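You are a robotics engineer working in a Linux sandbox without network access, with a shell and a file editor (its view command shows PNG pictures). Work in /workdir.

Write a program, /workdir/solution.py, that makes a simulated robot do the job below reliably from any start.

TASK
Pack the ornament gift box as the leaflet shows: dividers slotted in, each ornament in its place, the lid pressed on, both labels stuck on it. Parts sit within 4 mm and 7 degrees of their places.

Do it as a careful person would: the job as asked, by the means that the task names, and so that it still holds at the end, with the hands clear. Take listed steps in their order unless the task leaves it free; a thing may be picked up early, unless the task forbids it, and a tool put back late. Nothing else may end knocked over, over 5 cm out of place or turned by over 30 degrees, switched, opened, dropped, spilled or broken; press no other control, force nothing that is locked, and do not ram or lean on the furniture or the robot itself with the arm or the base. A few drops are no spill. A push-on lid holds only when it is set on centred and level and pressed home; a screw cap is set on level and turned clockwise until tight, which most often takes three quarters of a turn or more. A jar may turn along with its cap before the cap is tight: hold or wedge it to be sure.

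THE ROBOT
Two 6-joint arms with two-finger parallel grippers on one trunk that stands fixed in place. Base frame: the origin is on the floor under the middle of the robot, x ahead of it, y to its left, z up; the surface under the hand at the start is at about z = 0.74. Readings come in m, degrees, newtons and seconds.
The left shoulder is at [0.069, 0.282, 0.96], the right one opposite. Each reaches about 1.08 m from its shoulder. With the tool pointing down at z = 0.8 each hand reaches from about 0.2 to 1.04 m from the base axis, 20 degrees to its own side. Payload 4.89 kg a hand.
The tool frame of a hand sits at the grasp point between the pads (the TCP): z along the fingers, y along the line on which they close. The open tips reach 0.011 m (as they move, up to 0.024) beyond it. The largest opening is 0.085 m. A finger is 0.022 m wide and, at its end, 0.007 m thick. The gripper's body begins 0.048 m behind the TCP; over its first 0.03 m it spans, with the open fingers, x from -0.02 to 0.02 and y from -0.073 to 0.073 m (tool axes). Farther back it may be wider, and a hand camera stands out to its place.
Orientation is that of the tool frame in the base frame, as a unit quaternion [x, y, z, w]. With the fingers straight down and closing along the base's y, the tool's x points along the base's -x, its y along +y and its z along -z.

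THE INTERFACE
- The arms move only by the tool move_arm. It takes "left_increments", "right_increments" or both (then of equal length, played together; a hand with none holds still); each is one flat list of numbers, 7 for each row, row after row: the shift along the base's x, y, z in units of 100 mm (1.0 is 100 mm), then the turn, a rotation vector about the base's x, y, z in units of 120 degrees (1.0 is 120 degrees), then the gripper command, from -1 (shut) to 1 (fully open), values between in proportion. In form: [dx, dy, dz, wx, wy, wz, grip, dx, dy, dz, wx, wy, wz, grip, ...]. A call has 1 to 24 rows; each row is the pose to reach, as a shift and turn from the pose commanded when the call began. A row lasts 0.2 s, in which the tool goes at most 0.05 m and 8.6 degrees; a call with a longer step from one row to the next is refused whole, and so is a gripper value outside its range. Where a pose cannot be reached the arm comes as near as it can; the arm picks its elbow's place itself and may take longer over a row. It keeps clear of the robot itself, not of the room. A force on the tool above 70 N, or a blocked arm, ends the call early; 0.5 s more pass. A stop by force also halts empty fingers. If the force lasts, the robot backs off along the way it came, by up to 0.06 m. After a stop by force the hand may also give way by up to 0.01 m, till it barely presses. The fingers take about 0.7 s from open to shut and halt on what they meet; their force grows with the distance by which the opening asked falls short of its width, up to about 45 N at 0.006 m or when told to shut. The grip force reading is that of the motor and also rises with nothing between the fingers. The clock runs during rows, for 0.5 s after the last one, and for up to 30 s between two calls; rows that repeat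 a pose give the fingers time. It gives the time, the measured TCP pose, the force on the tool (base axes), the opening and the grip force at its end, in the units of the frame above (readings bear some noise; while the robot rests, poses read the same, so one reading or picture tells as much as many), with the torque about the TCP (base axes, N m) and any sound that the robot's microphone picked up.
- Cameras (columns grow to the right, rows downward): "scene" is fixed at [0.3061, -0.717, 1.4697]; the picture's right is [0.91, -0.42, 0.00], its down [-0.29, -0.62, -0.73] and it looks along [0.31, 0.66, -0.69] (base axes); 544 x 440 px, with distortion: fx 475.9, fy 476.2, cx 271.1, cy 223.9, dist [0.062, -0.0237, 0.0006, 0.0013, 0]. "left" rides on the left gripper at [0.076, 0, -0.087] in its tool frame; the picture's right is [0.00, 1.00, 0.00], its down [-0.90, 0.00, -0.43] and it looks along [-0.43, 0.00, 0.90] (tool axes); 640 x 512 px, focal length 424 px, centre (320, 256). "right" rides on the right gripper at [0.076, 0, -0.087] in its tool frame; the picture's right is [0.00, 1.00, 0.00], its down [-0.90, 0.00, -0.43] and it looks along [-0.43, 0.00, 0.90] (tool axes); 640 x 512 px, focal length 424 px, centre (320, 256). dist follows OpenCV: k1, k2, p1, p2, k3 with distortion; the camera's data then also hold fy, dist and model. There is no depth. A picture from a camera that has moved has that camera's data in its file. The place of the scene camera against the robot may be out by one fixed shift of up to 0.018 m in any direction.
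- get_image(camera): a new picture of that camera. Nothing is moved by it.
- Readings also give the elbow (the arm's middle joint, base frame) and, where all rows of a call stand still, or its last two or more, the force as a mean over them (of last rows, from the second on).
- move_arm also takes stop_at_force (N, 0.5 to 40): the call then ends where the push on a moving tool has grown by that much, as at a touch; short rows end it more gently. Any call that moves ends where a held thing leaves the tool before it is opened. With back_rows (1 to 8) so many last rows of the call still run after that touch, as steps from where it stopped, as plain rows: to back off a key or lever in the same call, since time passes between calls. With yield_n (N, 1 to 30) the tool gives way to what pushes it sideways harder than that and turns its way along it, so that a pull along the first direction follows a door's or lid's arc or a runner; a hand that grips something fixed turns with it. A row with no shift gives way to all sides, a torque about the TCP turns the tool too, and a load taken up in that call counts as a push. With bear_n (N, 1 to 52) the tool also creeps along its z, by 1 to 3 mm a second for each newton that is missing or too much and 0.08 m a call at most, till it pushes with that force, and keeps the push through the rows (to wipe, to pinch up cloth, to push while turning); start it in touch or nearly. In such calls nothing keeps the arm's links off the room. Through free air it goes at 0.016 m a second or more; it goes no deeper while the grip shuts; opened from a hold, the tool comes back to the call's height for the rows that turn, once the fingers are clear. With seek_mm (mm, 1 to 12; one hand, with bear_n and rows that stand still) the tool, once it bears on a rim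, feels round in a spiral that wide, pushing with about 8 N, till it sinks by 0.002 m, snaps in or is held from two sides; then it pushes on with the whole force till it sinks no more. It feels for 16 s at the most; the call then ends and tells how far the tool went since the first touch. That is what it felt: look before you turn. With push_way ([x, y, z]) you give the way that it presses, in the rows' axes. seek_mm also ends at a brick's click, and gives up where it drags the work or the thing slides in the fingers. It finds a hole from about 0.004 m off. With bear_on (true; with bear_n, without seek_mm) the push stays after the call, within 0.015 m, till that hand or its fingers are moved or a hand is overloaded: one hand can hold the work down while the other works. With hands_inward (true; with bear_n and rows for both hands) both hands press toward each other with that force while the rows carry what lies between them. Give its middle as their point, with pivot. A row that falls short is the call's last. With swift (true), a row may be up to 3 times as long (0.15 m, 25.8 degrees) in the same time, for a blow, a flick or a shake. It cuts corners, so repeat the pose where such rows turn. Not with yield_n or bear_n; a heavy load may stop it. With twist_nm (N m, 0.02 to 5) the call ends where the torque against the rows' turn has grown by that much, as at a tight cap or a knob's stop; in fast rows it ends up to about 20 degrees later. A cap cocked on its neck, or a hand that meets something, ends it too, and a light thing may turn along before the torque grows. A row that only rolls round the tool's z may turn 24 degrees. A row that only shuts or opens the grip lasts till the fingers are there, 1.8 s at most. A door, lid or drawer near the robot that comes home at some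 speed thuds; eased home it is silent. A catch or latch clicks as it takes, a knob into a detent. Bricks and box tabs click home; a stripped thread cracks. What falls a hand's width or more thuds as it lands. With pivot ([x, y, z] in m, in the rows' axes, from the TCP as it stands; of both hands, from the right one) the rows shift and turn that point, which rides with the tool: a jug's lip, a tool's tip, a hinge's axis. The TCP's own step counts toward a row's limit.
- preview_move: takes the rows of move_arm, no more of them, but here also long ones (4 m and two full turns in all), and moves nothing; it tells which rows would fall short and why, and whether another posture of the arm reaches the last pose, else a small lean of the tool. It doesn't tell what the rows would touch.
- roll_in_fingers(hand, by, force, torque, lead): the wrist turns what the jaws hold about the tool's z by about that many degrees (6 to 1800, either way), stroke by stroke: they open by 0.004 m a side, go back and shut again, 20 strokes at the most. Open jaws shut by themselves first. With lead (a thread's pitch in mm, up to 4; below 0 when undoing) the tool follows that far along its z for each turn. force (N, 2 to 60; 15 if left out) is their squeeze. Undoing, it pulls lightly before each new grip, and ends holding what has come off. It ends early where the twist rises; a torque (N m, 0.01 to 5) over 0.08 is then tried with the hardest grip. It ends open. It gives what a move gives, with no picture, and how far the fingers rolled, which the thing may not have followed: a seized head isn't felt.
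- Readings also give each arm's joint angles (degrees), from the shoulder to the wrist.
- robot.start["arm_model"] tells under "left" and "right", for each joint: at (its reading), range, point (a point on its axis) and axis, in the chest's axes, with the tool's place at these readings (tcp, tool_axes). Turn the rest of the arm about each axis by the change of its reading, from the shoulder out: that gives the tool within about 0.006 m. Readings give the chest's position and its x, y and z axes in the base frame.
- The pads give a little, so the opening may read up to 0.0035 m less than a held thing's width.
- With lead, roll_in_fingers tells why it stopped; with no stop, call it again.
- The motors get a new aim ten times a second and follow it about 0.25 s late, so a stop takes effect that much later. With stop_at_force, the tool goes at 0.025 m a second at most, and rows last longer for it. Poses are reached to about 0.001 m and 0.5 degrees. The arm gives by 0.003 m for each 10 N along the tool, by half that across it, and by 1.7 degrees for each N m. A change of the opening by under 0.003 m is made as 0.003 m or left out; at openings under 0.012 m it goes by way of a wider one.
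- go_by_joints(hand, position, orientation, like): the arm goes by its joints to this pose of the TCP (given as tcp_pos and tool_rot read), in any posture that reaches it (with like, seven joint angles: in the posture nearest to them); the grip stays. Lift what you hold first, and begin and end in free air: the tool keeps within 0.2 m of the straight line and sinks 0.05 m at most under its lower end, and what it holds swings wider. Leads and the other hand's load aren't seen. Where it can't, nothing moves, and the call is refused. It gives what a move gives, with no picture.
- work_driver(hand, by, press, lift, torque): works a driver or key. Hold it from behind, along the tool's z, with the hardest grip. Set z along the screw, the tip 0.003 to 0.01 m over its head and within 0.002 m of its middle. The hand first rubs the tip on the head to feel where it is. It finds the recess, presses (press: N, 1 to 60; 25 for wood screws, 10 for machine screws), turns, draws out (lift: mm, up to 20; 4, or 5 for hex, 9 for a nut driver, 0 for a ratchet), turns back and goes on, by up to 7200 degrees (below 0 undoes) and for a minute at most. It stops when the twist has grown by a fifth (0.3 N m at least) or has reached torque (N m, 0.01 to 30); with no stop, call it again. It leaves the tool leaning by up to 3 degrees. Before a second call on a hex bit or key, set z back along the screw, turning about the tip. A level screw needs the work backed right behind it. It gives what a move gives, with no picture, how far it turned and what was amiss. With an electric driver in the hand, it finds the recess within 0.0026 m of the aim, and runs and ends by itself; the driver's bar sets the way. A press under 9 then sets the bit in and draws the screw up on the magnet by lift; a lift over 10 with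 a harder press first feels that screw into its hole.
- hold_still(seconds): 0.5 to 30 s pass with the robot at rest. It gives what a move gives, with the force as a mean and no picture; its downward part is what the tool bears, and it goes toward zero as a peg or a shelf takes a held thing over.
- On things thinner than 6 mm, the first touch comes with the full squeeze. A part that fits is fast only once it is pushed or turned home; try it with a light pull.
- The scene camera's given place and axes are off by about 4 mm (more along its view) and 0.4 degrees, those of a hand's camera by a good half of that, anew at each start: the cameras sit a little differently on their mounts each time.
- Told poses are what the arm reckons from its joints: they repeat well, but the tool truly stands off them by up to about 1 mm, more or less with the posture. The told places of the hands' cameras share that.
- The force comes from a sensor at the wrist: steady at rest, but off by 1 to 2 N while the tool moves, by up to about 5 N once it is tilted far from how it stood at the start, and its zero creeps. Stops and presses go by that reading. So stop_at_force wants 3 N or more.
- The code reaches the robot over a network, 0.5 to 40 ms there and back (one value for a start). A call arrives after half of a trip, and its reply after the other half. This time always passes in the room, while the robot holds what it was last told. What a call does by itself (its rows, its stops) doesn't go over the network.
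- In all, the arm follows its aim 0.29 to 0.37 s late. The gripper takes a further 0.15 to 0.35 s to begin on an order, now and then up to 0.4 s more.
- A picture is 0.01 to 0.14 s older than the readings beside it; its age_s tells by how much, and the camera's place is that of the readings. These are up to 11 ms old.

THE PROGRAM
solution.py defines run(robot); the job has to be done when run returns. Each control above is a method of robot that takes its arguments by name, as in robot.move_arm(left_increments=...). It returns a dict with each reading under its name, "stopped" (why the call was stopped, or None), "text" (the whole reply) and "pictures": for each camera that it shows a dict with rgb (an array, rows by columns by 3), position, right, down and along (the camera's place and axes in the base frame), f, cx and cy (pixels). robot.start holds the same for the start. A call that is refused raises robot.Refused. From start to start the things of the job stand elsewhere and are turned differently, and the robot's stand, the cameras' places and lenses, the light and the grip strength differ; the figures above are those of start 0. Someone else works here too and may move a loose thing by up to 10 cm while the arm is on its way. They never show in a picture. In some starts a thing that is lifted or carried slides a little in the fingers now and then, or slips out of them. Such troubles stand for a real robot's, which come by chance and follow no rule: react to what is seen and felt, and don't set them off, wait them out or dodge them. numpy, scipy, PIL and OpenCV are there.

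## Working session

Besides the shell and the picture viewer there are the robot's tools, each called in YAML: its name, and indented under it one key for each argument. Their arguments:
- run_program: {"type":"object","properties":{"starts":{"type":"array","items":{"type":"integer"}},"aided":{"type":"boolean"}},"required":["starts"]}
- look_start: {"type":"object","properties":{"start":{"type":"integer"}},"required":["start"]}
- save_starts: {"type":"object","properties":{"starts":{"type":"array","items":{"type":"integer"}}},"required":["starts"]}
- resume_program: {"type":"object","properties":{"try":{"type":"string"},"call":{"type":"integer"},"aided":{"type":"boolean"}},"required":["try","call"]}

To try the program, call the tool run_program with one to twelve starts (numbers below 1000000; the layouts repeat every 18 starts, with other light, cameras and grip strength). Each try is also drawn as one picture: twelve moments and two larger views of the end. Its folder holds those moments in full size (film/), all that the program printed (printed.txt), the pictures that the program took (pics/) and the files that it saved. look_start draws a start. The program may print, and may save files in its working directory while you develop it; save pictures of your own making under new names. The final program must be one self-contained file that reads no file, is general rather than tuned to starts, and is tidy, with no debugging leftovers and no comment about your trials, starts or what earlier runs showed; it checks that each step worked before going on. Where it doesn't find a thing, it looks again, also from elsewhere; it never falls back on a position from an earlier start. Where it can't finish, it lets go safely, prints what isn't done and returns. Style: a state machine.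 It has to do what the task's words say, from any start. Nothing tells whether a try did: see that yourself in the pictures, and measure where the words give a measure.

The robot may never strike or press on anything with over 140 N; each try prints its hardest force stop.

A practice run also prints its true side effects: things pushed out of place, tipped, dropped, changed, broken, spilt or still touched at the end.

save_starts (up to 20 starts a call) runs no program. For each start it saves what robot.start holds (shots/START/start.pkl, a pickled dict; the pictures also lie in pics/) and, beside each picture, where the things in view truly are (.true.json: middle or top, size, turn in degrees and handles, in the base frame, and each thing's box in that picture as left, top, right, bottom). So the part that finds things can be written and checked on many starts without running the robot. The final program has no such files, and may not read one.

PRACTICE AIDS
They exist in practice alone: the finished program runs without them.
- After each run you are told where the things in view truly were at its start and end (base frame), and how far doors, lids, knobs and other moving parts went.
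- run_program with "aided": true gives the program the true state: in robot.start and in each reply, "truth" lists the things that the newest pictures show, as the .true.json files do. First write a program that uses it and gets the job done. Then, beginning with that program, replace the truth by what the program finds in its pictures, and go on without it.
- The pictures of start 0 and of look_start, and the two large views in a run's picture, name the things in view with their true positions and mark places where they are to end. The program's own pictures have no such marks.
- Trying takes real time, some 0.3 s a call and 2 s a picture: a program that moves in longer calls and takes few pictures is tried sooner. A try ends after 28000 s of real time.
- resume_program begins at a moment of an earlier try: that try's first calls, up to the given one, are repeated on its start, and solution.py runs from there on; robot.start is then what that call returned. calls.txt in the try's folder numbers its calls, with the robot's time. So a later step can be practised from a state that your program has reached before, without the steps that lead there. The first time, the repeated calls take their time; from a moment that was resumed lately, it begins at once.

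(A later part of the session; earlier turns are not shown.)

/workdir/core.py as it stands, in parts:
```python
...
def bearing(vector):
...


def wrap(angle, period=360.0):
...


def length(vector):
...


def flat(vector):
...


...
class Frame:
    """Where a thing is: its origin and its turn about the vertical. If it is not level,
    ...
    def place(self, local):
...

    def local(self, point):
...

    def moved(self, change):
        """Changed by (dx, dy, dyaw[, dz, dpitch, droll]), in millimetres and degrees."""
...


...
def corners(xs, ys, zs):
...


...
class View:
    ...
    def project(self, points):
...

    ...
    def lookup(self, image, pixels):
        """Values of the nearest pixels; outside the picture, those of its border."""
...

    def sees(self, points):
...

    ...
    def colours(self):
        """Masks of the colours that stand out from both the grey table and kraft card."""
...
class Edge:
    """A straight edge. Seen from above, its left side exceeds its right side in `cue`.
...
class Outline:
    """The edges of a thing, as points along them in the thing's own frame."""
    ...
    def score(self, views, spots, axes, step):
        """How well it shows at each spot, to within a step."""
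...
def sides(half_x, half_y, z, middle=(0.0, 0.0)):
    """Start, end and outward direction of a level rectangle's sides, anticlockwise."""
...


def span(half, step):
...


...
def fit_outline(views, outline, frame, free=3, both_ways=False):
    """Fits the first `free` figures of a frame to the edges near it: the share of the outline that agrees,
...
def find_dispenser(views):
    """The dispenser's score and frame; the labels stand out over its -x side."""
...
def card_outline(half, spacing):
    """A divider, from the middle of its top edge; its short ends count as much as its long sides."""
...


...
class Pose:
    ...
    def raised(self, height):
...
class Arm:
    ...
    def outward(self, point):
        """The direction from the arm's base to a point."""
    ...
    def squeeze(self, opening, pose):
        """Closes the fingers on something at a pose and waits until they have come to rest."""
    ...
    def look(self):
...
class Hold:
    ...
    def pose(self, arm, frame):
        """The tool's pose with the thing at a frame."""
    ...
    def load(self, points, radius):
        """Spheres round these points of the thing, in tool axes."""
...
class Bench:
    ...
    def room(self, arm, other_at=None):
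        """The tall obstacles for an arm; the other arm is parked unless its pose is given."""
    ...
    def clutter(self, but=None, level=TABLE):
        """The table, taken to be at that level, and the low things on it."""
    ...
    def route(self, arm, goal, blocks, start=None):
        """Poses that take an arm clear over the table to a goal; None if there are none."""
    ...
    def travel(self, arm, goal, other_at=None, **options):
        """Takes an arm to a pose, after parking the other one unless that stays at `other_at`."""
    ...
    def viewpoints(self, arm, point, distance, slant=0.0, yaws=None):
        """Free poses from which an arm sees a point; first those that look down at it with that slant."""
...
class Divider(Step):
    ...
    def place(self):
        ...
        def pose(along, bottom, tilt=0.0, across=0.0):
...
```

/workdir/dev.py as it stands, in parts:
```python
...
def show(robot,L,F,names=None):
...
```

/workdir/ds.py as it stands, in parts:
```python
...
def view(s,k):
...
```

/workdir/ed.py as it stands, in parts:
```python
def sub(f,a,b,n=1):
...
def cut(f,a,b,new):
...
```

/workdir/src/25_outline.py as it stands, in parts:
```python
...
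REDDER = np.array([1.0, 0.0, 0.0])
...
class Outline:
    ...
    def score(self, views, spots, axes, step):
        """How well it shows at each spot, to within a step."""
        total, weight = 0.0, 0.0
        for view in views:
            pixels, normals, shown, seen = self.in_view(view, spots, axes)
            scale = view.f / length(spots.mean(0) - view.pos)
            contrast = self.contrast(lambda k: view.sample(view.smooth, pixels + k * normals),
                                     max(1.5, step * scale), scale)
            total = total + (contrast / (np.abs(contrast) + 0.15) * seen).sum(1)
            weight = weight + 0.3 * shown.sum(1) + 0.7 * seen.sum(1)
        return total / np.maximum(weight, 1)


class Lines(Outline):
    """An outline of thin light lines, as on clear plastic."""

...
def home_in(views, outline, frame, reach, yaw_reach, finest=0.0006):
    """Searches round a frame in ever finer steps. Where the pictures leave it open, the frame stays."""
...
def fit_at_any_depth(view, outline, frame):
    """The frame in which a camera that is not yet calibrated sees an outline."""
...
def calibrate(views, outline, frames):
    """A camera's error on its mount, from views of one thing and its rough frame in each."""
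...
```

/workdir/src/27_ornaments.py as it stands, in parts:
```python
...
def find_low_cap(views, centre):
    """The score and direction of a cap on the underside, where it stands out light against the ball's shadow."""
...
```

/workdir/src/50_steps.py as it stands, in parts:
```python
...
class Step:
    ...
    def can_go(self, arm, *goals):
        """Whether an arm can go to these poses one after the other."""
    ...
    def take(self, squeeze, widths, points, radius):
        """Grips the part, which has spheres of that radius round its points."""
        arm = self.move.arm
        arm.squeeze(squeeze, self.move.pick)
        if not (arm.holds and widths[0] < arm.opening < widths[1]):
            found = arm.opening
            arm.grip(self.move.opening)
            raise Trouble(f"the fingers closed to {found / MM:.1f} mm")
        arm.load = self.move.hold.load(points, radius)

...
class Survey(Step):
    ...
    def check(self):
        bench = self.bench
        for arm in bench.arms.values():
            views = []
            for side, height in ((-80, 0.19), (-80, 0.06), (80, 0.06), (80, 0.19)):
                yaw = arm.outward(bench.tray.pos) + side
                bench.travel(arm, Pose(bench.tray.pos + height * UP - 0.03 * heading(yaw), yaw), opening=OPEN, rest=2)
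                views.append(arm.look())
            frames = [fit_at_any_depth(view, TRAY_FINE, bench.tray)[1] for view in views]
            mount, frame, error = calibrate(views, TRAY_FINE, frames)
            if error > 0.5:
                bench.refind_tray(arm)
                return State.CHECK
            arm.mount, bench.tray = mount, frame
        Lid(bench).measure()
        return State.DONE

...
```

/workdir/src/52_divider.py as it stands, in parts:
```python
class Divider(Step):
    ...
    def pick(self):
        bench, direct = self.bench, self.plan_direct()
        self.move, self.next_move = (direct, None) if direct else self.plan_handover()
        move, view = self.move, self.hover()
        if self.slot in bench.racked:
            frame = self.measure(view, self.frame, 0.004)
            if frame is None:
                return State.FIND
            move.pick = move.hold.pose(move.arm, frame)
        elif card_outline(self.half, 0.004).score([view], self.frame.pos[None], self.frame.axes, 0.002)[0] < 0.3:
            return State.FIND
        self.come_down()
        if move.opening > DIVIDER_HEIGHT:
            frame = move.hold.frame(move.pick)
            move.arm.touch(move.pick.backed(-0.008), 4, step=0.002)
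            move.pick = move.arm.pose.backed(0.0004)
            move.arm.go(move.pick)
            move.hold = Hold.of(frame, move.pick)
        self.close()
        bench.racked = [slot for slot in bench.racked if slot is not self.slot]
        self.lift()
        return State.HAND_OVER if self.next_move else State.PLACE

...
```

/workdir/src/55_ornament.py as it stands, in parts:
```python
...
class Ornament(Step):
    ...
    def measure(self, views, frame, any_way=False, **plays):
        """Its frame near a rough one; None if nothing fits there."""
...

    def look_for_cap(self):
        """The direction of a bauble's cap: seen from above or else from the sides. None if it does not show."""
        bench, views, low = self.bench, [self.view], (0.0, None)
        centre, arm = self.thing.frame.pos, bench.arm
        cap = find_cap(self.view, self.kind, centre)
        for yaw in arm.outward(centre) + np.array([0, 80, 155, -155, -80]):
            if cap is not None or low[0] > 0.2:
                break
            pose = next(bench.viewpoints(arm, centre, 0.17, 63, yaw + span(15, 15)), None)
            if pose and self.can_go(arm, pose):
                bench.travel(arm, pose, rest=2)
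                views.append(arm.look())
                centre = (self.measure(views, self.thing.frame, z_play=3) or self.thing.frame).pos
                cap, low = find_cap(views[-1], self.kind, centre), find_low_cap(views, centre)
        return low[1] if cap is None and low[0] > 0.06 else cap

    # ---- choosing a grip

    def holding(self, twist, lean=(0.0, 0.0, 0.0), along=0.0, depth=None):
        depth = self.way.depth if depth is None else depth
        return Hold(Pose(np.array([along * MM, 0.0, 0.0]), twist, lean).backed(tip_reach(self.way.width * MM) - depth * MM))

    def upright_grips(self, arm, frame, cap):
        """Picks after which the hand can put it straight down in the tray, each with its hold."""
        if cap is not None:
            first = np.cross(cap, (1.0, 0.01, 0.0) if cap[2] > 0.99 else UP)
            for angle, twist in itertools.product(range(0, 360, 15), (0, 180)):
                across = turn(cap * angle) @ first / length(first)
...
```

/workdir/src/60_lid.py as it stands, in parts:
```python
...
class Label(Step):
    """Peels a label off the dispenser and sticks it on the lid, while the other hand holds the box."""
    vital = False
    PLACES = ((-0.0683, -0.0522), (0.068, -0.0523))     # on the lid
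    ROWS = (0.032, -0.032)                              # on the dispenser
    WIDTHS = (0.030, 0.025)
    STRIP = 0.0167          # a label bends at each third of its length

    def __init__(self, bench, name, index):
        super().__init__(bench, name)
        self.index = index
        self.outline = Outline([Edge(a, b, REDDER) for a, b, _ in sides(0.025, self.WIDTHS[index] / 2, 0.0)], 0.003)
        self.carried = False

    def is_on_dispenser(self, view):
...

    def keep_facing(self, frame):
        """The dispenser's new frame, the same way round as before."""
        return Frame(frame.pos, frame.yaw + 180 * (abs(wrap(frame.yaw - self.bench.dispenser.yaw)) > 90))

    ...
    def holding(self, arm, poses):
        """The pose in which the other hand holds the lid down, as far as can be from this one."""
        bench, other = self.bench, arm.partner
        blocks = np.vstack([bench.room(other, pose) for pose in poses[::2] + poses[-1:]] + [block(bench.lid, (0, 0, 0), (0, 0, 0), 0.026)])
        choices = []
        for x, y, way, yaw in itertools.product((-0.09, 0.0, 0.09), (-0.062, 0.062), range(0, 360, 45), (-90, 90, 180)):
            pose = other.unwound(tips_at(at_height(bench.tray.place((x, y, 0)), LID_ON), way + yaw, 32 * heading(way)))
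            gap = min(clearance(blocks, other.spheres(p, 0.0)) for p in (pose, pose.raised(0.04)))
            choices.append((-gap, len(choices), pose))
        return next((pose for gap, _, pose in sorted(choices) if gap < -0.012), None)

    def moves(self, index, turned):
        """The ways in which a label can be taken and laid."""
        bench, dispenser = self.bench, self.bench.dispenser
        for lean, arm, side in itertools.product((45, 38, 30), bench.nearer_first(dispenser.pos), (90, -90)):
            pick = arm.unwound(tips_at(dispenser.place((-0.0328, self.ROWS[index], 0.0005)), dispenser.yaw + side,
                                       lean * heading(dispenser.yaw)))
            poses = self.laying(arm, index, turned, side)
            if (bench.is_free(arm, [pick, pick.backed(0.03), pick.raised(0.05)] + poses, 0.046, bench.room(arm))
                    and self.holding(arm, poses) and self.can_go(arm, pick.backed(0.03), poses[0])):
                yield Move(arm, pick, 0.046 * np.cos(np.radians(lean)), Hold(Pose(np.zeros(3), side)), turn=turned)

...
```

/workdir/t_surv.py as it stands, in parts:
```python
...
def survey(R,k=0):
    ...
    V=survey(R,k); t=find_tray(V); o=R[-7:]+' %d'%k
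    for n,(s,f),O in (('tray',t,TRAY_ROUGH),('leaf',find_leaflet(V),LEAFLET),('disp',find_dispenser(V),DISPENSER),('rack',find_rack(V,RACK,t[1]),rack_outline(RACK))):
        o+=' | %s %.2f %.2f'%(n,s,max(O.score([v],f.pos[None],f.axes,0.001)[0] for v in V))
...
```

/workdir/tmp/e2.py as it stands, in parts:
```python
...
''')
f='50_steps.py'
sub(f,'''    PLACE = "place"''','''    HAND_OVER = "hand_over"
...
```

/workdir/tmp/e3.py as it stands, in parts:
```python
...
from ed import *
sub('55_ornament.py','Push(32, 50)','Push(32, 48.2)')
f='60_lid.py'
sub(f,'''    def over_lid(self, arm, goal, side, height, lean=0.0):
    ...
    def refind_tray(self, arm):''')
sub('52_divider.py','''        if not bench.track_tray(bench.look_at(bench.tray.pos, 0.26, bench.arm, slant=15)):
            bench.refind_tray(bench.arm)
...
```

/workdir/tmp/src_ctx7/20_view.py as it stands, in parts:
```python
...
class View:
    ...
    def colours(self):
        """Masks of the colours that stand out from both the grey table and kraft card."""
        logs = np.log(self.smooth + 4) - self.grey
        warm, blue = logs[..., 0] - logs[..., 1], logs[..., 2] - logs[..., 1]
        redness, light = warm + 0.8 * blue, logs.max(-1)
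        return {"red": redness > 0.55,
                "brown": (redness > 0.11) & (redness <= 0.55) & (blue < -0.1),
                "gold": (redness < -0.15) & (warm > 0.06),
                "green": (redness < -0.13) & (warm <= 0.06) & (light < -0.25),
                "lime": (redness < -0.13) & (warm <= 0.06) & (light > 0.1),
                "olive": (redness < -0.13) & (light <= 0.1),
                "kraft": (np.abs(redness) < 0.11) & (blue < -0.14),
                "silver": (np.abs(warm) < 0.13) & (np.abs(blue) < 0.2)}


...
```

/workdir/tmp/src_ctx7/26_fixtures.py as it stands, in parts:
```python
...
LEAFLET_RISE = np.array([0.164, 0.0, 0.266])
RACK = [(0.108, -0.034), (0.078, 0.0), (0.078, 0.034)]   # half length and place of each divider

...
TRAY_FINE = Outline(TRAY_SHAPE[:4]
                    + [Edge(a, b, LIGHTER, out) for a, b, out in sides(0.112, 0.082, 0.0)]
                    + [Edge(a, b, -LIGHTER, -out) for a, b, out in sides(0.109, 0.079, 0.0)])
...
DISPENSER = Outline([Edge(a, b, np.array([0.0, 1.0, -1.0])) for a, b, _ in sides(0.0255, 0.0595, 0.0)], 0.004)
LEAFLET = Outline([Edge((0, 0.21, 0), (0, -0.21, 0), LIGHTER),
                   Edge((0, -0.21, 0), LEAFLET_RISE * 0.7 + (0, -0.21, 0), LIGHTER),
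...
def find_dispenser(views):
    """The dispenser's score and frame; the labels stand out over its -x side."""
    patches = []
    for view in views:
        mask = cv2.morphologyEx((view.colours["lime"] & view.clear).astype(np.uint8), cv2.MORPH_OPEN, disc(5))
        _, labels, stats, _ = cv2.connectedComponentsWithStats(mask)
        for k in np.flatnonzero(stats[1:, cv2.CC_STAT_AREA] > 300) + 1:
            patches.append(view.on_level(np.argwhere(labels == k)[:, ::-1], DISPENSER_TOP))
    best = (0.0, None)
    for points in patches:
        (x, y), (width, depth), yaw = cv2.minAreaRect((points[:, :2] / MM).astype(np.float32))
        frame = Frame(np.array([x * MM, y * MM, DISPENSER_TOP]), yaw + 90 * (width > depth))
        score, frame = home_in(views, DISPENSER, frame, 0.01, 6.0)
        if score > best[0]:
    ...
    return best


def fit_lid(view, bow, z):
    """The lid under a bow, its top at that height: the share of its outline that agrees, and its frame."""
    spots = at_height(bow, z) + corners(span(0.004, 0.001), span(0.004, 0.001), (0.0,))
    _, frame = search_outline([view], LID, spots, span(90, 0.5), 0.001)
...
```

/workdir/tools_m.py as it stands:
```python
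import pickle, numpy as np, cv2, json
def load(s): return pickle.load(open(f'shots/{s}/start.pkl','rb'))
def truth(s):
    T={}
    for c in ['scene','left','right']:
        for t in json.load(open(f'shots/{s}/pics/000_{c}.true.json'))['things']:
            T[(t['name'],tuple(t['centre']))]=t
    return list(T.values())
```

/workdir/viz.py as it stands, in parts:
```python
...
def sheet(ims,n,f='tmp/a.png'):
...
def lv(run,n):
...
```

```bash
cd /workdir && cat off.py; sed -n '/^#17/,$p' runs/061_start3/log.txt | head -50; cat src/27_ornaments.py
```

```text
from viz import *
import tools_m
KIND={'red bauble':'red','gold bauble':'gold','red yarn ball':'yarn','gilded pine cone':'cone','berry sprig':'sprig','cinnamon bundle':'cinnamon'}
class Fake:
    def __init__(s,st=0): s.start=tools_m.load(st)
def bench(run,i):
    b=Bench(Fake()); d=pickle.load(open(f'{run}/state{i:02d}.pkl','rb')); d.pop('n')
    for n,(m,g,ask,p) in d.pop('arms').items(): a=b.arms[n]; a.mount,a.grey,a.asked=m,g,.085; a.pose=a.park
    b.arm=b.arms[d.pop('arm')]; b.racked=[r for r in RACK if r in d['racked']]; d.pop('racked'); b.__dict__.update(d)
    b.slotted=[(s.half,s.place_in_tray) for s in agenda(b)[1:min(i,4)]]
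    return b
def worst(blocks,sph):
    if sph is None: return None
    local = (sph[:, :3] - blocks[:, None, :3]) @ blocks[:, 3:12].reshape(-1, 3, 3)
    beyond = np.abs(local) - blocks[:, None, 12:15]
    d = np.linalg.norm(np.maximum(beyond, 0), axis=-1) + np.minimum(beyond.max(-1), 0)- blocks[:, 15:] - sph[:, 3]
    i,j=np.unravel_index(d.argmin(),d.shape); return round(d.min()*1000,1),'blk',blocks[i][[0,1,2,12,13,14,15]],'sph',j,sph[j]
#17 the price label  @439 t=819
   find>pick @441 cpu 0
   pick>place @451 cpu 1 left lean 45 yaw -63 open 33 w 0.5 
the price label: the right arm has no free way
   recover>place @456 cpu 0
the price label: the right arm has no free way
   recover>place @459 cpu 0
the price label: the right arm has no free way
   recover>place @462 cpu 0
the price label: the right arm has no free way
   recover>place @465 cpu 0
the price label: the right arm has no free way
   recover>place @468 cpu 0
the price label: the right arm has no free way
#18 the caution label  @471 t=869
   find>pick @474 cpu 0
   pick>place @484 cpu 1 left lean 45 yaw -63 open 33 w 0.5 
   place>check @515 cpu 1 trayerr [ 0.1  0.9 -0.1]
   check>done @522 cpu 1 seen 0.56 [ 0.8 -0.   0. ] 0.0 trayerr [-0.8  1.6  0.4]
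Not done: the price label (the right arm has no free way)
calls 523 pics 110 t 964.8


# ------------------------------------------------------------------ seeing ornaments

@dataclass
class Shape:
    """An ornament as a body of revolution about its own x, lying on its side."""
    colour: str
    profile: list          # (place along x, radius) in millimetres
    rest: float            # height of its middle over what it lies on
    rough: bool = None     # tells it from the other round thing of its colour
    gaps: float = 0.0      # size of the gaps between its coloured parts

    @cached_property
    def points(self):
        angles = np.radians(np.arange(0, 360, 10))
        return MM * np.array([(s, r * np.cos(a), r * np.sin(a)) for s, r in self.profile for a in angles])

    @property
    def half(self):
        return self.points.max(0)


def ball(radius):
    return [(radius * np.cos(a), radius * np.sin(a)) for a in np.radians(np.arange(0, 181, 10))]


SHAPES = {
    "red": Shape("red", ball(17.5), 0.0175, False),
    "gold": Shape("gold", ball(17.5), 0.0175, False),
    "yarn": Shape("red", ball(16.5), 0.016, True),
    "cone": Shape("gold", [(-19.5, 6), (-14.5, 13), (-6.5, 15.5), (1.5, 14), (10.5, 9), (17.5, 2)], 0.0148, True, 0.008),
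    "cinnamon": Shape("brown", [(-50, 13), (50, 13)], 0.012, gaps=0.011),
    "sprig": Shape("green", [(-48, 5), (-36, 12), (0, 14), (28, 13), (40, 5)], 0.014, gaps=0.007),
    "bow": Shape("red", ball(22.5), 0.04, True, 0.006),
}
BERRIES = MM * np.array([(-19.3, 3.4, 11), (-1.5, 4.2, 11), (5.1, -7.3, 11), (17.8, 3.2, 11), (24.3, 3.5, 11)])
BAUBLES = ("red", "gold")
BALLS = BAUBLES + ("yarn",)


@dataclass(eq=False)
class Thing:
    kind: str
    frame: Frame
    blur: float = 1.0      # the less, the better it was seen

    def extent(self):
        """Points round its outline."""
        half = SHAPES[self.kind].half
        return self.frame.place(corners((-half[0], 0, half[0]), (-half[1], half[1]), (0.0,)))


def disc(size):
    return cv2.getStructuringElement(cv2.MORPH_ELLIPSE, (int(size) | 1,) * 2)


def solid(view, shape, point):
    """The mask of a shape's colour, with its gaps filled as is right for a thing at that point."""
    mask = view.colours[shape.colour].astype(np.uint8)
    if shape.colour == "brown":
        mask = cv2.morphologyEx(mask, cv2.MORPH_OPEN, disc(0.003 * view.scale(point)))
    return cv2.morphologyEx(mask, cv2.MORPH_CLOSE, disc(max(shape.gaps, 0.002) * view.scale(point)))


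def is_rough(view, point):
    """Whether a round thing shows dark gaps all over."""
    offsets = 0.011 * view.scale(point) * np.dstack(np.meshgrid(*[span(1, 0.05)] * 2))
    patch = cv2.GaussianBlur(np.log(view.sample(view.rgb[..., 0], view.project(point) + offsets) + 10), (0, 0), 1)
    return np.median(cv2.morphologyEx(patch, cv2.MORPH_BLACKHAT, disc(9))) > 0.01


def stencil(shape, yaw, cell):
    """A kernel that gives the share of a shape that is coloured, less half that of its surround."""
    offsets = span(shape.half[0] + 0.012, cell)
    local = np.dstack([*np.meshgrid(offsets, offsets, indexing="ij"), np.zeros((len(offsets),) * 2)]) @ spin(yaw)
    places, radii = MM * np.array(sorted(shape.profile)).T
    inside = np.abs(local[..., 1]) < np.interp(local[..., 0], places, radii, left=-1, right=-1) - MM
    margin, around = (cv2.dilate(inside.astype(np.uint8), disc(2 * w / cell)) > 0 for w in (0.005, 0.01))
    around &= ~margin
    return (inside / inside.sum() - 0.5 * around / around.sum()).astype(np.float32)


def spot_ornaments(view, level=TABLE + 0.017, cell=0.002):
    """All that looks like an ornament in a picture, the plainest first."""
    rows, columns = view.clear.shape
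    covered = view.on_level(corners((0, columns), (0, rows), (0,))[:, :2], level)
    low, high = np.maximum(covered.min(0)[:2], (0.15, -0.75)), np.minimum(covered.max(0)[:2], (1.3, 0.8))
    xs, ys = np.arange(low[0], high[0], cell), np.arange(low[1], high[1], cell)
    grid = np.dstack([*np.meshgrid(xs, ys, indexing="ij"), np.full((len(xs), len(ys)), level)])
    pixels = view.project(grid)
    seen, found = view.lookup(view.clear, pixels), []
    for kind, shape in SHAPES.items():
        mask = solid(view, shape, view.on_level(view.centre, level)).astype(np.float32)
        plan = view.sample(mask, pixels) * seen
        yaws = np.arange(0, 180, 7.5) if shape.half[0] > 0.03 else [0.0]
        scores = np.array([cv2.filter2D(plan, -1, stencil(shape, yaw, cell)) for yaw in yaws])
        best = scores.max(0)
        for i, j in np.argwhere((best > 0.5) & (best == cv2.dilate(best, disc(0.02 / cell)))):
            if shape.rough is None or shape.rough == is_rough(view, grid[i, j]):
                found.append((best[i, j], Thing(kind, Frame(grid[i, j], float(yaws[scores[:, i, j].argmax()])))))
    things = []
    for score, thing in sorted(found, key=lambda f: -f[0]):
        if all((np.abs(t.frame.local(thing.frame.pos)) > SHAPES[t.kind].half + 0.006).any() for t in things):
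            thing.blur = length(view.pos - thing.frame.pos) + (not view.sees(thing.extent()).all())
            things.append(thing)
    return things


def depth_outside(mask):
    """For each pixel, how far it lies outside the mask; negative inside."""
    outside, inside = (cv2.distanceTransform(m, cv2.DIST_L2, cv2.DIST_MASK_PRECISE) for m in (1 - mask, mask))
    return cv2.GaussianBlur(np.where(mask > 0, 0.5 - inside, outside - 0.5), (0, 0), 1)


def silhouette(view, points, count=90):
    """Points at even steps along the outline that a convex body shows."""
    pixels = view.project(points)
    ring = cv2.convexHull(pixels.astype(np.float32), returnPoints=False)[:, 0]
    ring = np.r_[ring, ring[0]]
    run = np.r_[0, np.cumsum(np.linalg.norm(np.diff(pixels[ring], axis=0), axis=1))]
    steps = np.linspace(0, run[-1], count, endpoint=False)
    return np.column_stack([np.interp(steps, run, values) for values in points[ring].T])


def fit_ornament(views, kind, frame, yaw_play=50.0, z_play=1.0):
    """Fits an ornament's silhouette: the share of it that agrees, and its frame.
    The plays tell by how many degrees and millimetres the given frame may be out."""
    shape, start, change = SHAPES[kind], frame, np.zeros(5)
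    maps = [depth_outside(solid(view, shape, frame.pos)) / (MM * view.scale(frame.pos)) for view in views]
    stiffness = np.repeat([0.02, 0.02, 1 / yaw_play, 1 / z_play, 2.0], 8) / 8 ** 0.5
    for loss, scale in (("soft_l1", 2.0), ("soft_l1", 1.0), ("cauchy", 1.0), ("cauchy", 1.0)):
        rims = [silhouette(view, frame.place(shape.points)) for view in views]
        rims = [frame.local(rim[view.sees(rim)]) for view, rim in zip(views, rims)]

        def errors(x):
            parts = [map_coordinates(m, v.project(start.moved(x[:4]).place(rim)).T[::-1], order=1, mode="nearest") - x[4]
                     for v, m, rim in zip(views, maps, rims)]
            return np.concatenate(parts + [stiffness * np.repeat(x, 8)])

        result = least_squares(errors, change, loss=loss, f_scale=scale, ftol=1e-3)
        change, frame = result.x, start.moved(result.x[:4])
    misses = np.abs(result.fun[:-len(stiffness)])
    core = frame.place(0.6 * shape.points)
    filled = np.mean(np.concatenate([v.lookup(m, v.project(core[v.sees(core)])) < 0 for v, m in zip(views, maps)] + [[0]]))
    return filled * (misses < 1 + shape.gaps / 0.005).sum() / max(len(misses), 30), frame


def match_berries(views, frame):
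    """The share of a sprig's berries that show where they should, and the frame in which they do."""
    maps = [cv2.GaussianBlur(v.colours["red"].astype(np.float32), (0, 0), 0.0015 * v.scale(frame.pos)) for v in views]
    best = (0.0, frame)
    for reach, step, yaws in ((0.012, 0.0015, np.r_[span(12, 3), 180 + span(12, 3)]), (0.002, 0.0005, span(3, 0.5))):
        heights = span(reach / 3, step) if len(views) > 1 else (0.0,)
        spots = best[1].pos + corners(span(reach, step), span(reach, step), heights)
        for yaw in best[1].yaw + yaws:
            berries = spots[:, None] + BERRIES @ spin(yaw).T
            score = np.mean([v.sample(m, v.project(berries)).mean(1) for v, m in zip(views, maps)], 0)
            if score.max() > best[0]:
                best = (float(score.max()), Frame(spots[score.argmax()], float(yaw)))
    return best


def sphere_points(count=3000):
    heights, angles = np.linspace(-1, 1, count), np.arange(count) * np.pi * (3 - 5 ** 0.5)
    return np.column_stack([np.sqrt(1 - heights ** 2) * wave(angles) for wave in (np.cos, np.sin)] + [heights])


def find_cap(view, kind, centre):
    """The direction from a bauble's middle to its cap; None unless the cap shows in front of the ball."""
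    ways = sphere_points()
    ways = ways[ways @ (view.pos - centre) > 0.45 * length(view.pos - centre)]
    bare = view.colours["silver"] & ~view.colours[SHAPES[kind].colour]
    spot = disc(0.0085 * view.scale(centre)).astype(np.float32)
    shares = cv2.filter2D(bare.astype(np.float32), -1, spot / spot.sum())
    score = view.lookup(shares, view.project(centre + 0.019 * ways))
    score *= view.lookup(bare, view.project(centre + 0.0175 * ways))
    if score.max() < 0.55:
        return None
    way = ways[score > score.max() - 0.05].mean(0)
    return way / length(way)


def find_low_cap(views, centre):
    """The score and direction of a cap on the underside, where it stands out light against the ball's shadow."""
    ways = sphere_points()
    ways = ways[(ways[:, 2] > -0.68) & (ways[:, 2] < -0.4)]
    score = -0.1 * (ways[:, 2] + 0.65)
    for view in views:
        sight = (view.pos - centre) / length(view.pos - centre)
        radial = ways - np.outer(ways @ sight, sight)
        radial /= np.linalg.norm(radial, axis=1, keepdims=True)

        def lightness(radius, angles):
            points = [centre + radius * radial @ turn(angle * sight) for angle in angles]
            return np.log(view.sample(view.smooth, view.project(points)).mean(-1) + 10)

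        cap = lightness(0.0192, span(8, 4))
        beside = np.minimum(*lightness(0.0192, (-21, 21)))
        bump = np.minimum(cap - lightness(0.023, span(8, 4)), cap - beside).clip(0, 0.3).mean(0)
        score += (bump - 0.02) * np.interp(np.abs(ways @ sight - 0.1), (0.4, 0.65), (1, 0))
    return score.max(), ways[score.argmax()]
```

```bash
cd /workdir && cat > t_disp.py <<'E'
from t_surv import *
R='runs/061_start17'
V=survey(R,0)
b=pickle.load(open(R+'/state01.pkl','rb')); d=b['dispenser']; print(d)
ims=[]
for v in V:
    pts=d.place(corners((0.01,0.018),span(0.04,0.02),(0,)))
    if v.sees(pts).any():
        print(v.lookup(v.smooth,v.project(pts)).round()[::3].tolist(), np.exp(v.grey))
        c=v.project(d.pos).astype(int); im=np.pad(v.rgb[:,:,::-1].astype(np.uint8),((100,100),(100,100),(0,0)))
        ims.append(cv2.resize(im[c[1]+10:c[1]+190,c[0]+10:c[0]+190],None,fx=2,fy=2))
ns=[int(f[1:5]) for f in sorted(os.listdir(R)) if f[0]=='v' and f.endswith('pkl')]
for n in ns:
    v=lv(R,n)
    if v.d['tag'][0].endswith('label') and v.d['tag'][1]=='find':
        pts=d.place(corners((0.01,0.018),span(0.04,0.02),(0,)))
        print(n,v.lookup(v.smooth,v.project(pts)).round()[::3].tolist(), np.exp(v.grey), find_dispenser([v])[0])
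        ims.append(cv2.resize(v.rgb[:,64:576,::-1].astype(np.uint8),(360,360)))
sheet(ims,3)
E
python3 t_disp.py
```

```text
Frame(pos=array([ 0.572, -0.191,  0.78 ]), yaw=np.float64(-10.285751342773438), pitch=0.0, roll=0.0)
[[255.0, 255.0, 229.0], [255.0, 255.0, 242.0], [254.0, 254.0, 232.0], [255.0, 255.0, 242.0]] [151.774 157.836 166.656]
[[229.0, 231.0, 175.0], [228.0, 230.0, 175.0], [229.0, 231.0, 174.0], [225.0, 226.0, 172.0]] [151.774 157.836 166.656]
[[63.0, 64.0, 66.0], [255.0, 255.0, 227.0], [41.0, 38.0, 35.0], [255.0, 255.0, 230.0]] [151.774 157.836 166.656]
527 [[248.0, 250.0, 195.0], [231.0, 234.0, 182.0], [224.0, 227.0, 173.0], [255.0, 255.0, 227.0]] [151.774 157.836 166.656] 0.45731669356276017
573 [[229.0, 231.0, 176.0], [244.0, 245.0, 190.0], [234.0, 235.0, 179.0], [255.0, 255.0, 219.0]] [151.774 157.836 166.656] 0.5488512137748139
```

View /workdir/tmp/a.png

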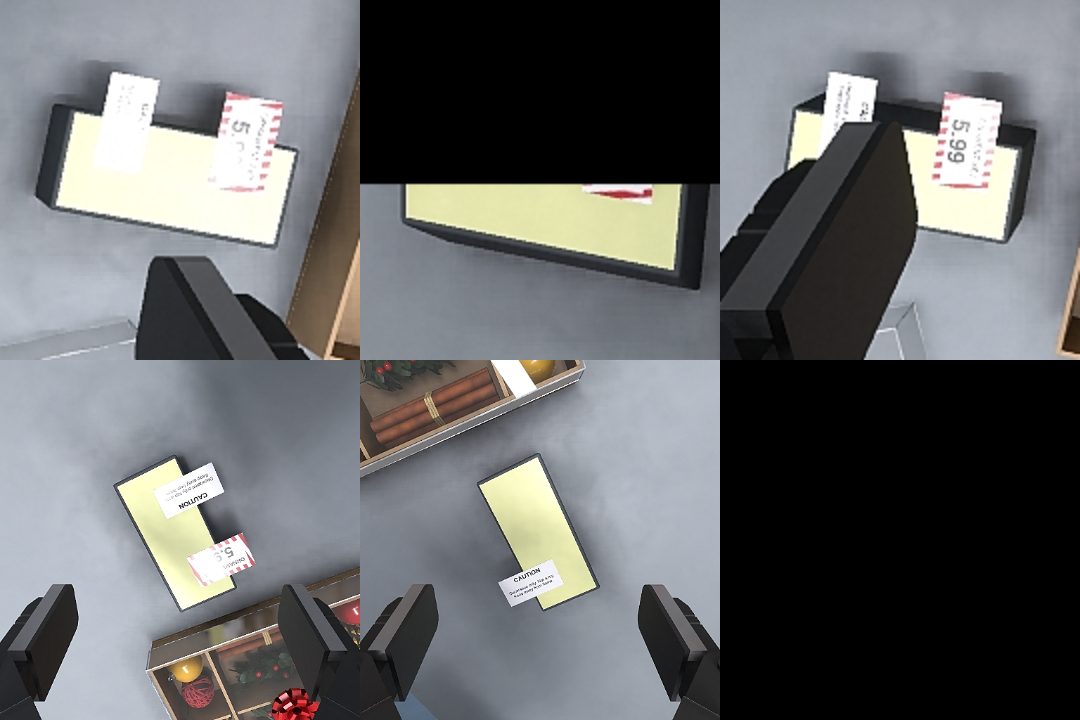

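```bash
cd /workdir && cat > t_disp2.py <<'E'
from t_surv import *
ROWS=(0.032,-0.032); W=(0.030,0.025)
def tab(i,x0=-0.041):
    return Outline([Edge(a,b,REDDER) for a,b,out in sides((-0.0255-x0)/2,W[i]/2,0.0,((x0-0.0255)/2,ROWS[i])) if out[0]<1],0.003)
for R in sorted(glob.glob('runs/05[2-9]_*')+glob.glob('runs/06*')):
    if not os.path.exists(R+'/state17.pkl'): continue
    ns=[int(f[1:5]) for f in sorted(os.listdir(R)) if f[0]=='v' and f.endswith('pkl')][-22:]
    o=''
    for n in ns:
        v=lv(R,n)
        if v.d['tag'][0].endswith('label') and v.d['tag'][1] in('find','pick'):
            if v.d['tag'][1]=='find':
                s,d=find_dispenser([v]); d=fit_outline([v],DISPENSER,d)[1]
                d0=pickle.load(open(R+'/state17.pkl','rb'))['dispenser']; d=Frame(d.pos,d.yaw+180*(abs(wrap(d.yaw-d0.yaw))>90))
            elif length(flat(v.pose.pos-d.pos))>0.08 or v.pose.pos[2]>.87: continue
            i=int('caution' in v.d['tag'][0])
            sc=[tab(i,x).score([v],d.pos[None],d.axes,0.001)[0] for x in np.arange(-0.044,-0.037,0.001)]
            spots = corners(span(0.008, 0.002) - 0.012, ROWS[i] + span(0.008, 0.002), (0.0,))
            bare = v.lookup(v.colours["lime"] | v.colours["olive"], v.project(d.place(spots))).mean()
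            o+=' | %s%d %.2f(%d) b%.1f'%(v.d['tag'][1][0] if v.d['opening']>.01 else 'GONE',i,sc[3],np.argmax(sc),bare)
    print(R[5:],o)
E
python3 t_disp2.py
```

```text
052_start1  | f0 0.39(0) b0.0 | p0 0.57(0) b0.0 | GONE0 -0.06(1) b1.0 | f1 0.48(0) b0.0 | p1 0.54(0) b0.0 | GONE1 0.00(1) b1.0
052_start2  | f0 0.40(5) b0.0 | p0 0.48(1) b0.0 | GONE0 -0.05(0) b1.0 | f1 0.46(3) b0.0 | p1 0.47(5) b0.0 | GONE1 0.07(4) b1.0
052_start4  | f0 0.42(0) b0.0 | p0 0.33(6) b0.0 | GONE0 -0.04(2) b1.0 | f1 0.49(3) b0.0 | p1 0.55(3) b0.0 | GONE1 0.04(1) b1.0
052_start5  | f0 0.36(5) b0.0 | p0 0.52(4) b0.0 | GONE0 -0.02(1) b1.0 | f1 0.48(3) b0.0 | p1 0.51(6) b0.0 | GONE1 -0.01(1) b1.0
052_start8  | f0 0.41(4) b0.0 | p0 0.59(3) b0.0 | GONE0 -0.05(6) b1.0 | f1 0.54(3) b0.0 | p1 0.63(3) b0.0 | GONE1 -0.01(1) b1.0
055_start2 
056_start2 
061_start17  | f0 0.41(5) b0.0 | p0 0.47(3) b0.0 | GONE0 -0.07(0) b1.0 | f1 0.57(3) b0.0 | p1 0.44(0) b0.0 | GONE1 0.05(2) b1.0
061_start3  | f0 0.46(0) b0.0 | p0 0.48(0) b0.0 | GONE0 0.04(0) b1.0 | f1 0.44(0) b0.0 | p1 0.38(3) b0.0 | GONE1 -0.11(6) b1.0
061_start9  | f0 0.44(3) b0.0 | p0 0.48(4) b0.0 | GONE0 -0.02(1) b1.0 | f1 0.46(3) b0.0 | p1 0.49(3) b0.0 | GONE1 0.06(1) b1.0
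```

```bash
cd /workdir && grep -n "olive" src/*.py; cat > e1.py <<'E'
from ed import *
# F
sub('20_view.py','''        redness, light = warm + 0.8 * blue, logs.max(-1)
''','''        redness, light = warm + 0.8 * blue, logs.max(-1)
        glare = (self.smooth[..., :2].min(-1) > 249) & (self.smooth[..., 2] < 248)
''')
sub('20_view.py','''"lime": (redness < -0.13) & (warm <= 0.06) & (light > 0.1),
                "olive": (redness < -0.13) & (light <= 0.1),
''','''"lime": (redness < -0.13) & (warm <= 0.06) & (light > 0.1) | glare,
''')
sub('26_fixtures.py','''RACK = [''','''LABEL_ROWS = (0.032, -0.032)                # on the dispenser: the price label and the caution label
LABEL_WIDTHS = (0.030, 0.025)
RACK = [''')
sub('26_fixtures.py','''LEAFLET = Outline(''','''LABEL_ENDS = [Outline([Edge(a, b, REDDER) for a, b, out in sides(0.0078, width / 2, 0.0, (-0.0333, y)) if out[0] < 1],
                      0.003) for y, width in zip(LABEL_ROWS, LABEL_WIDTHS)]
LEAFLET = Outline(''')
cut('26_fixtures.py','''        score, frame = home_in(views, DISPENSER, frame, 0.01, 6.0)''','''

def fit_lid''','''        best = max(best, home_in(views, DISPENSER, frame, 0.012, 6.0), key=lambda fit: fit[0])
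    score, frame = best
    if frame is None:
        return best
    return score, max((frame, frame.moved((0, 0, 180))),
                      key=lambda way: sum(ends.shows(views, way, 0.0015) for ends in LABEL_ENDS))
''')
sub('25_outline.py','''        return total / np.maximum(weight, 1)
''','''        return total / np.maximum(weight, 1)

    def shows(self, views, frame, step):
        return self.score(views, frame.pos[None], frame.axes, step)[0]
''')
sub('52_divider.py','card_outline(self.half, 0.004).score([view], self.frame.pos[None], self.frame.axes, 0.002)[0] < 0.3','card_outline(self.half, 0.004).shows([view], self.frame, 0.002) < 0.3')
sub('60_lid.py','''    ROWS = (0.032, -0.032)                              # on the dispenser
    WIDTHS = (0.030, 0.025)
''','')
sub('60_lid.py','self.WIDTHS[index]','LABEL_WIDTHS[index]')
cut('60_lid.py','''        spots = corners(span(0.008, 0.002) - 0.012''','''
    def keep_facing''','''        return LABEL_ENDS[self.index].shows([view], self.bench.dispenser, 0.001) > 0.19
''')
sub('60_lid.py','self.ROWS[index]','LABEL_ROWS[index]')
# A
sub('50_steps.py','''            frames = [fit_at_any_depth(view, TRAY_FINE, bench.tray)[1] for view in views]
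            mount, frame, error = calibrate(views, TRAY_FINE, frames)
            if error > 0.5:
''','''            shares, frames = zip(*(fit_at_any_depth(view, TRAY_FINE, bench.tray) for view in views))
            mount, frame, error = calibrate(views, TRAY_FINE, frames)
            if min(shares) < 0.55 or error > 0.5 or length(mount[:3]) > 15:
''')
# B
sub('60_lid.py','''        return next((pose for gap, _, pose in sorted(choices) if gap < -0.012), None)
''','''        on_the_way = np.vstack([bench.room(other, poses[0]), bench.clutter()])
        return next((pose for gap, _, pose in sorted(choices)
                     if gap < -0.012 and bench.route(other, pose.raised(0.02), on_the_way, other.park)), None)
''')
# C
sub('50_steps.py','''        arm.squeeze(squeeze, self.move.pick)
''','''        arm.squeeze(squeeze, self.move.pick)
        if not arm.holds and squeeze - 0.003 > widths[0]:
            arm.squeeze(squeeze - 0.0032, self.move.pick)
''')
# E
cut('55_ornament.py','''    def look_for_cap(self):''','''    # ---- choosing a grip''','''    def look_for_cap(self):
        """The direction of a bauble's cap: seen from above or else from the sides. None if it does not show."""
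        bench, arm, views, centre = self.bench, self.bench.arm, [self.view], self.thing.frame.pos

        def look_from(yaws, slant):
            pose = next(bench.viewpoints(arm, centre, 0.17, slant, yaws), None)
            if pose and self.can_go(arm, pose):
                bench.travel(arm, pose, rest=2)
                views.append(arm.look())
                return (self.measure(views, self.thing.frame, z_play=3) or self.thing.frame).pos
            return centre

        cap, low = find_cap(self.view, self.kind, centre), (0.0, None)
        for yaw in arm.outward(centre) + np.array([0, 80, 155, -155, -80]):
            if cap is None and low[0] < 0.2:
                centre = look_from(yaw + span(15, 15), 63)
                cap, low = find_cap(views[-1], self.kind, centre), find_low_cap(views, centre)
        if cap is None:
            return low[1] if low[0] > 0.06 else None
        if squareness(views[-1], centre, cap) < 0.77:
            centre = look_from(bearing(-cap) + span(30, 15), min(np.degrees(np.arccos(cap[2])), 63))
            caps = [(view, find_cap(view, self.kind, centre)) for view in views]
            seen = [(squareness(view, centre, way), k) for k, (view, way) in enumerate(caps) if way is not None]
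            cap = caps[max(seen)[1]][1] if seen else cap
        return cap

''')
sub('27_ornaments.py','''def find_cap(view, kind, centre):''','''def squareness(view, centre, ways):
    """The cosine between some directions from a point and that to the camera."""
    return ways @ (view.pos - centre) / length(view.pos - centre)


def find_cap(view, kind, centre):''')
sub('27_ornaments.py','ways = ways[ways @ (view.pos - centre) > 0.45 * length(view.pos - centre)]','ways = ways[squareness(view, centre, ways) > 0.45]')
E
python3 e1.py && sh sol.sh "" && cat > t_disp3.py <<'E'
from t_surv import *
for R in sorted(glob.glob('runs/05[23]_*')+glob.glob('runs/061*')):
    V=survey(R,0); s,f=find_dispenser(V)
    d=pickle.load(open(R+'/state01.pkl','rb'))['dispenser'] if os.path.exists(R+'/state01.pkl') else f
    print(R,'%.2f'%s,(d.local(f.pos)*1000).round(),round(wrap(f.yaw-d.yaw)),[round(sum(e.shows(V,g,.0015) for e in LABEL_ENDS),2) for g in (f,f.moved((0,0,180)))],flush=True)
E
python3 t_disp3.py
```

```text
src/20_view.py:83:                "olive": (redness < -0.13) & (light <= 0.1),
src/60_lid.py:167:        bare = view.colours["lime"] | view.colours["olive"]
runs/052_start0 0.25 [0. 0. 0.] 0 [np.float64(0.24), np.float64(-0.07)]
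runs/052_start1 0.27 [-0.  0.  0.] -1 [np.float64(0.43), np.float64(-0.08)]
runs/052_start2 0.31 [0. 0. 0.] 0 [np.float64(0.47), np.float64(-0.06)]
runs/052_start4 0.32 [ 0. 19.  0.] 0 [np.float64(0.59), np.float64(-0.03)]
runs/052_start5 0.39 [ 0. -0.  0.] 0 [np.float64(0.63), np.float64(-0.06)]
runs/052_start8 0.28 [-0.  0.  0.] 0 [np.float64(0.36), np.float64(-0.16)]
runs/053_start10 0.25 [-0. -0.  0.] 0 [np.float64(0.29), np.float64(-0.15)]
runs/053_start11 0.33 [1. 0. 0.] 0 [np.float64(0.49), np.float64(-0.1)]
runs/053_start12 0.29 [0. 0. 0.] 0 [np.float64(0.44), np.float64(-0.08)]
runs/053_start13 0.39 [0. 0. 0.] 0 [np.float64(0.52), np.float64(-0.14)]
runs/053_start14 0.33 [-0.  0.  0.] 0 [np.float64(0.45), np.float64(-0.1)]
runs/053_start9 0.36 [0. 0. 0.] 0 [np.float64(0.52), np.float64(-0.12)]
runs/061_start0 0.24 [0. 0. 0.] 0 [np.float64(0.24), np.float64(-0.06)]
runs/061_start17 0.18 [-1. -2.  0.] 0 [np.float64(0.39), np.float64(-0.05)]
runs/061_start3 0.30 [-0. -1.  0.] 0 [np.float64(0.47), np.float64(-0.08)]
runs/061_start9 0.35 [0. 0. 0.] 0 [np.float64(0.54), np.float64(-0.12)]
```

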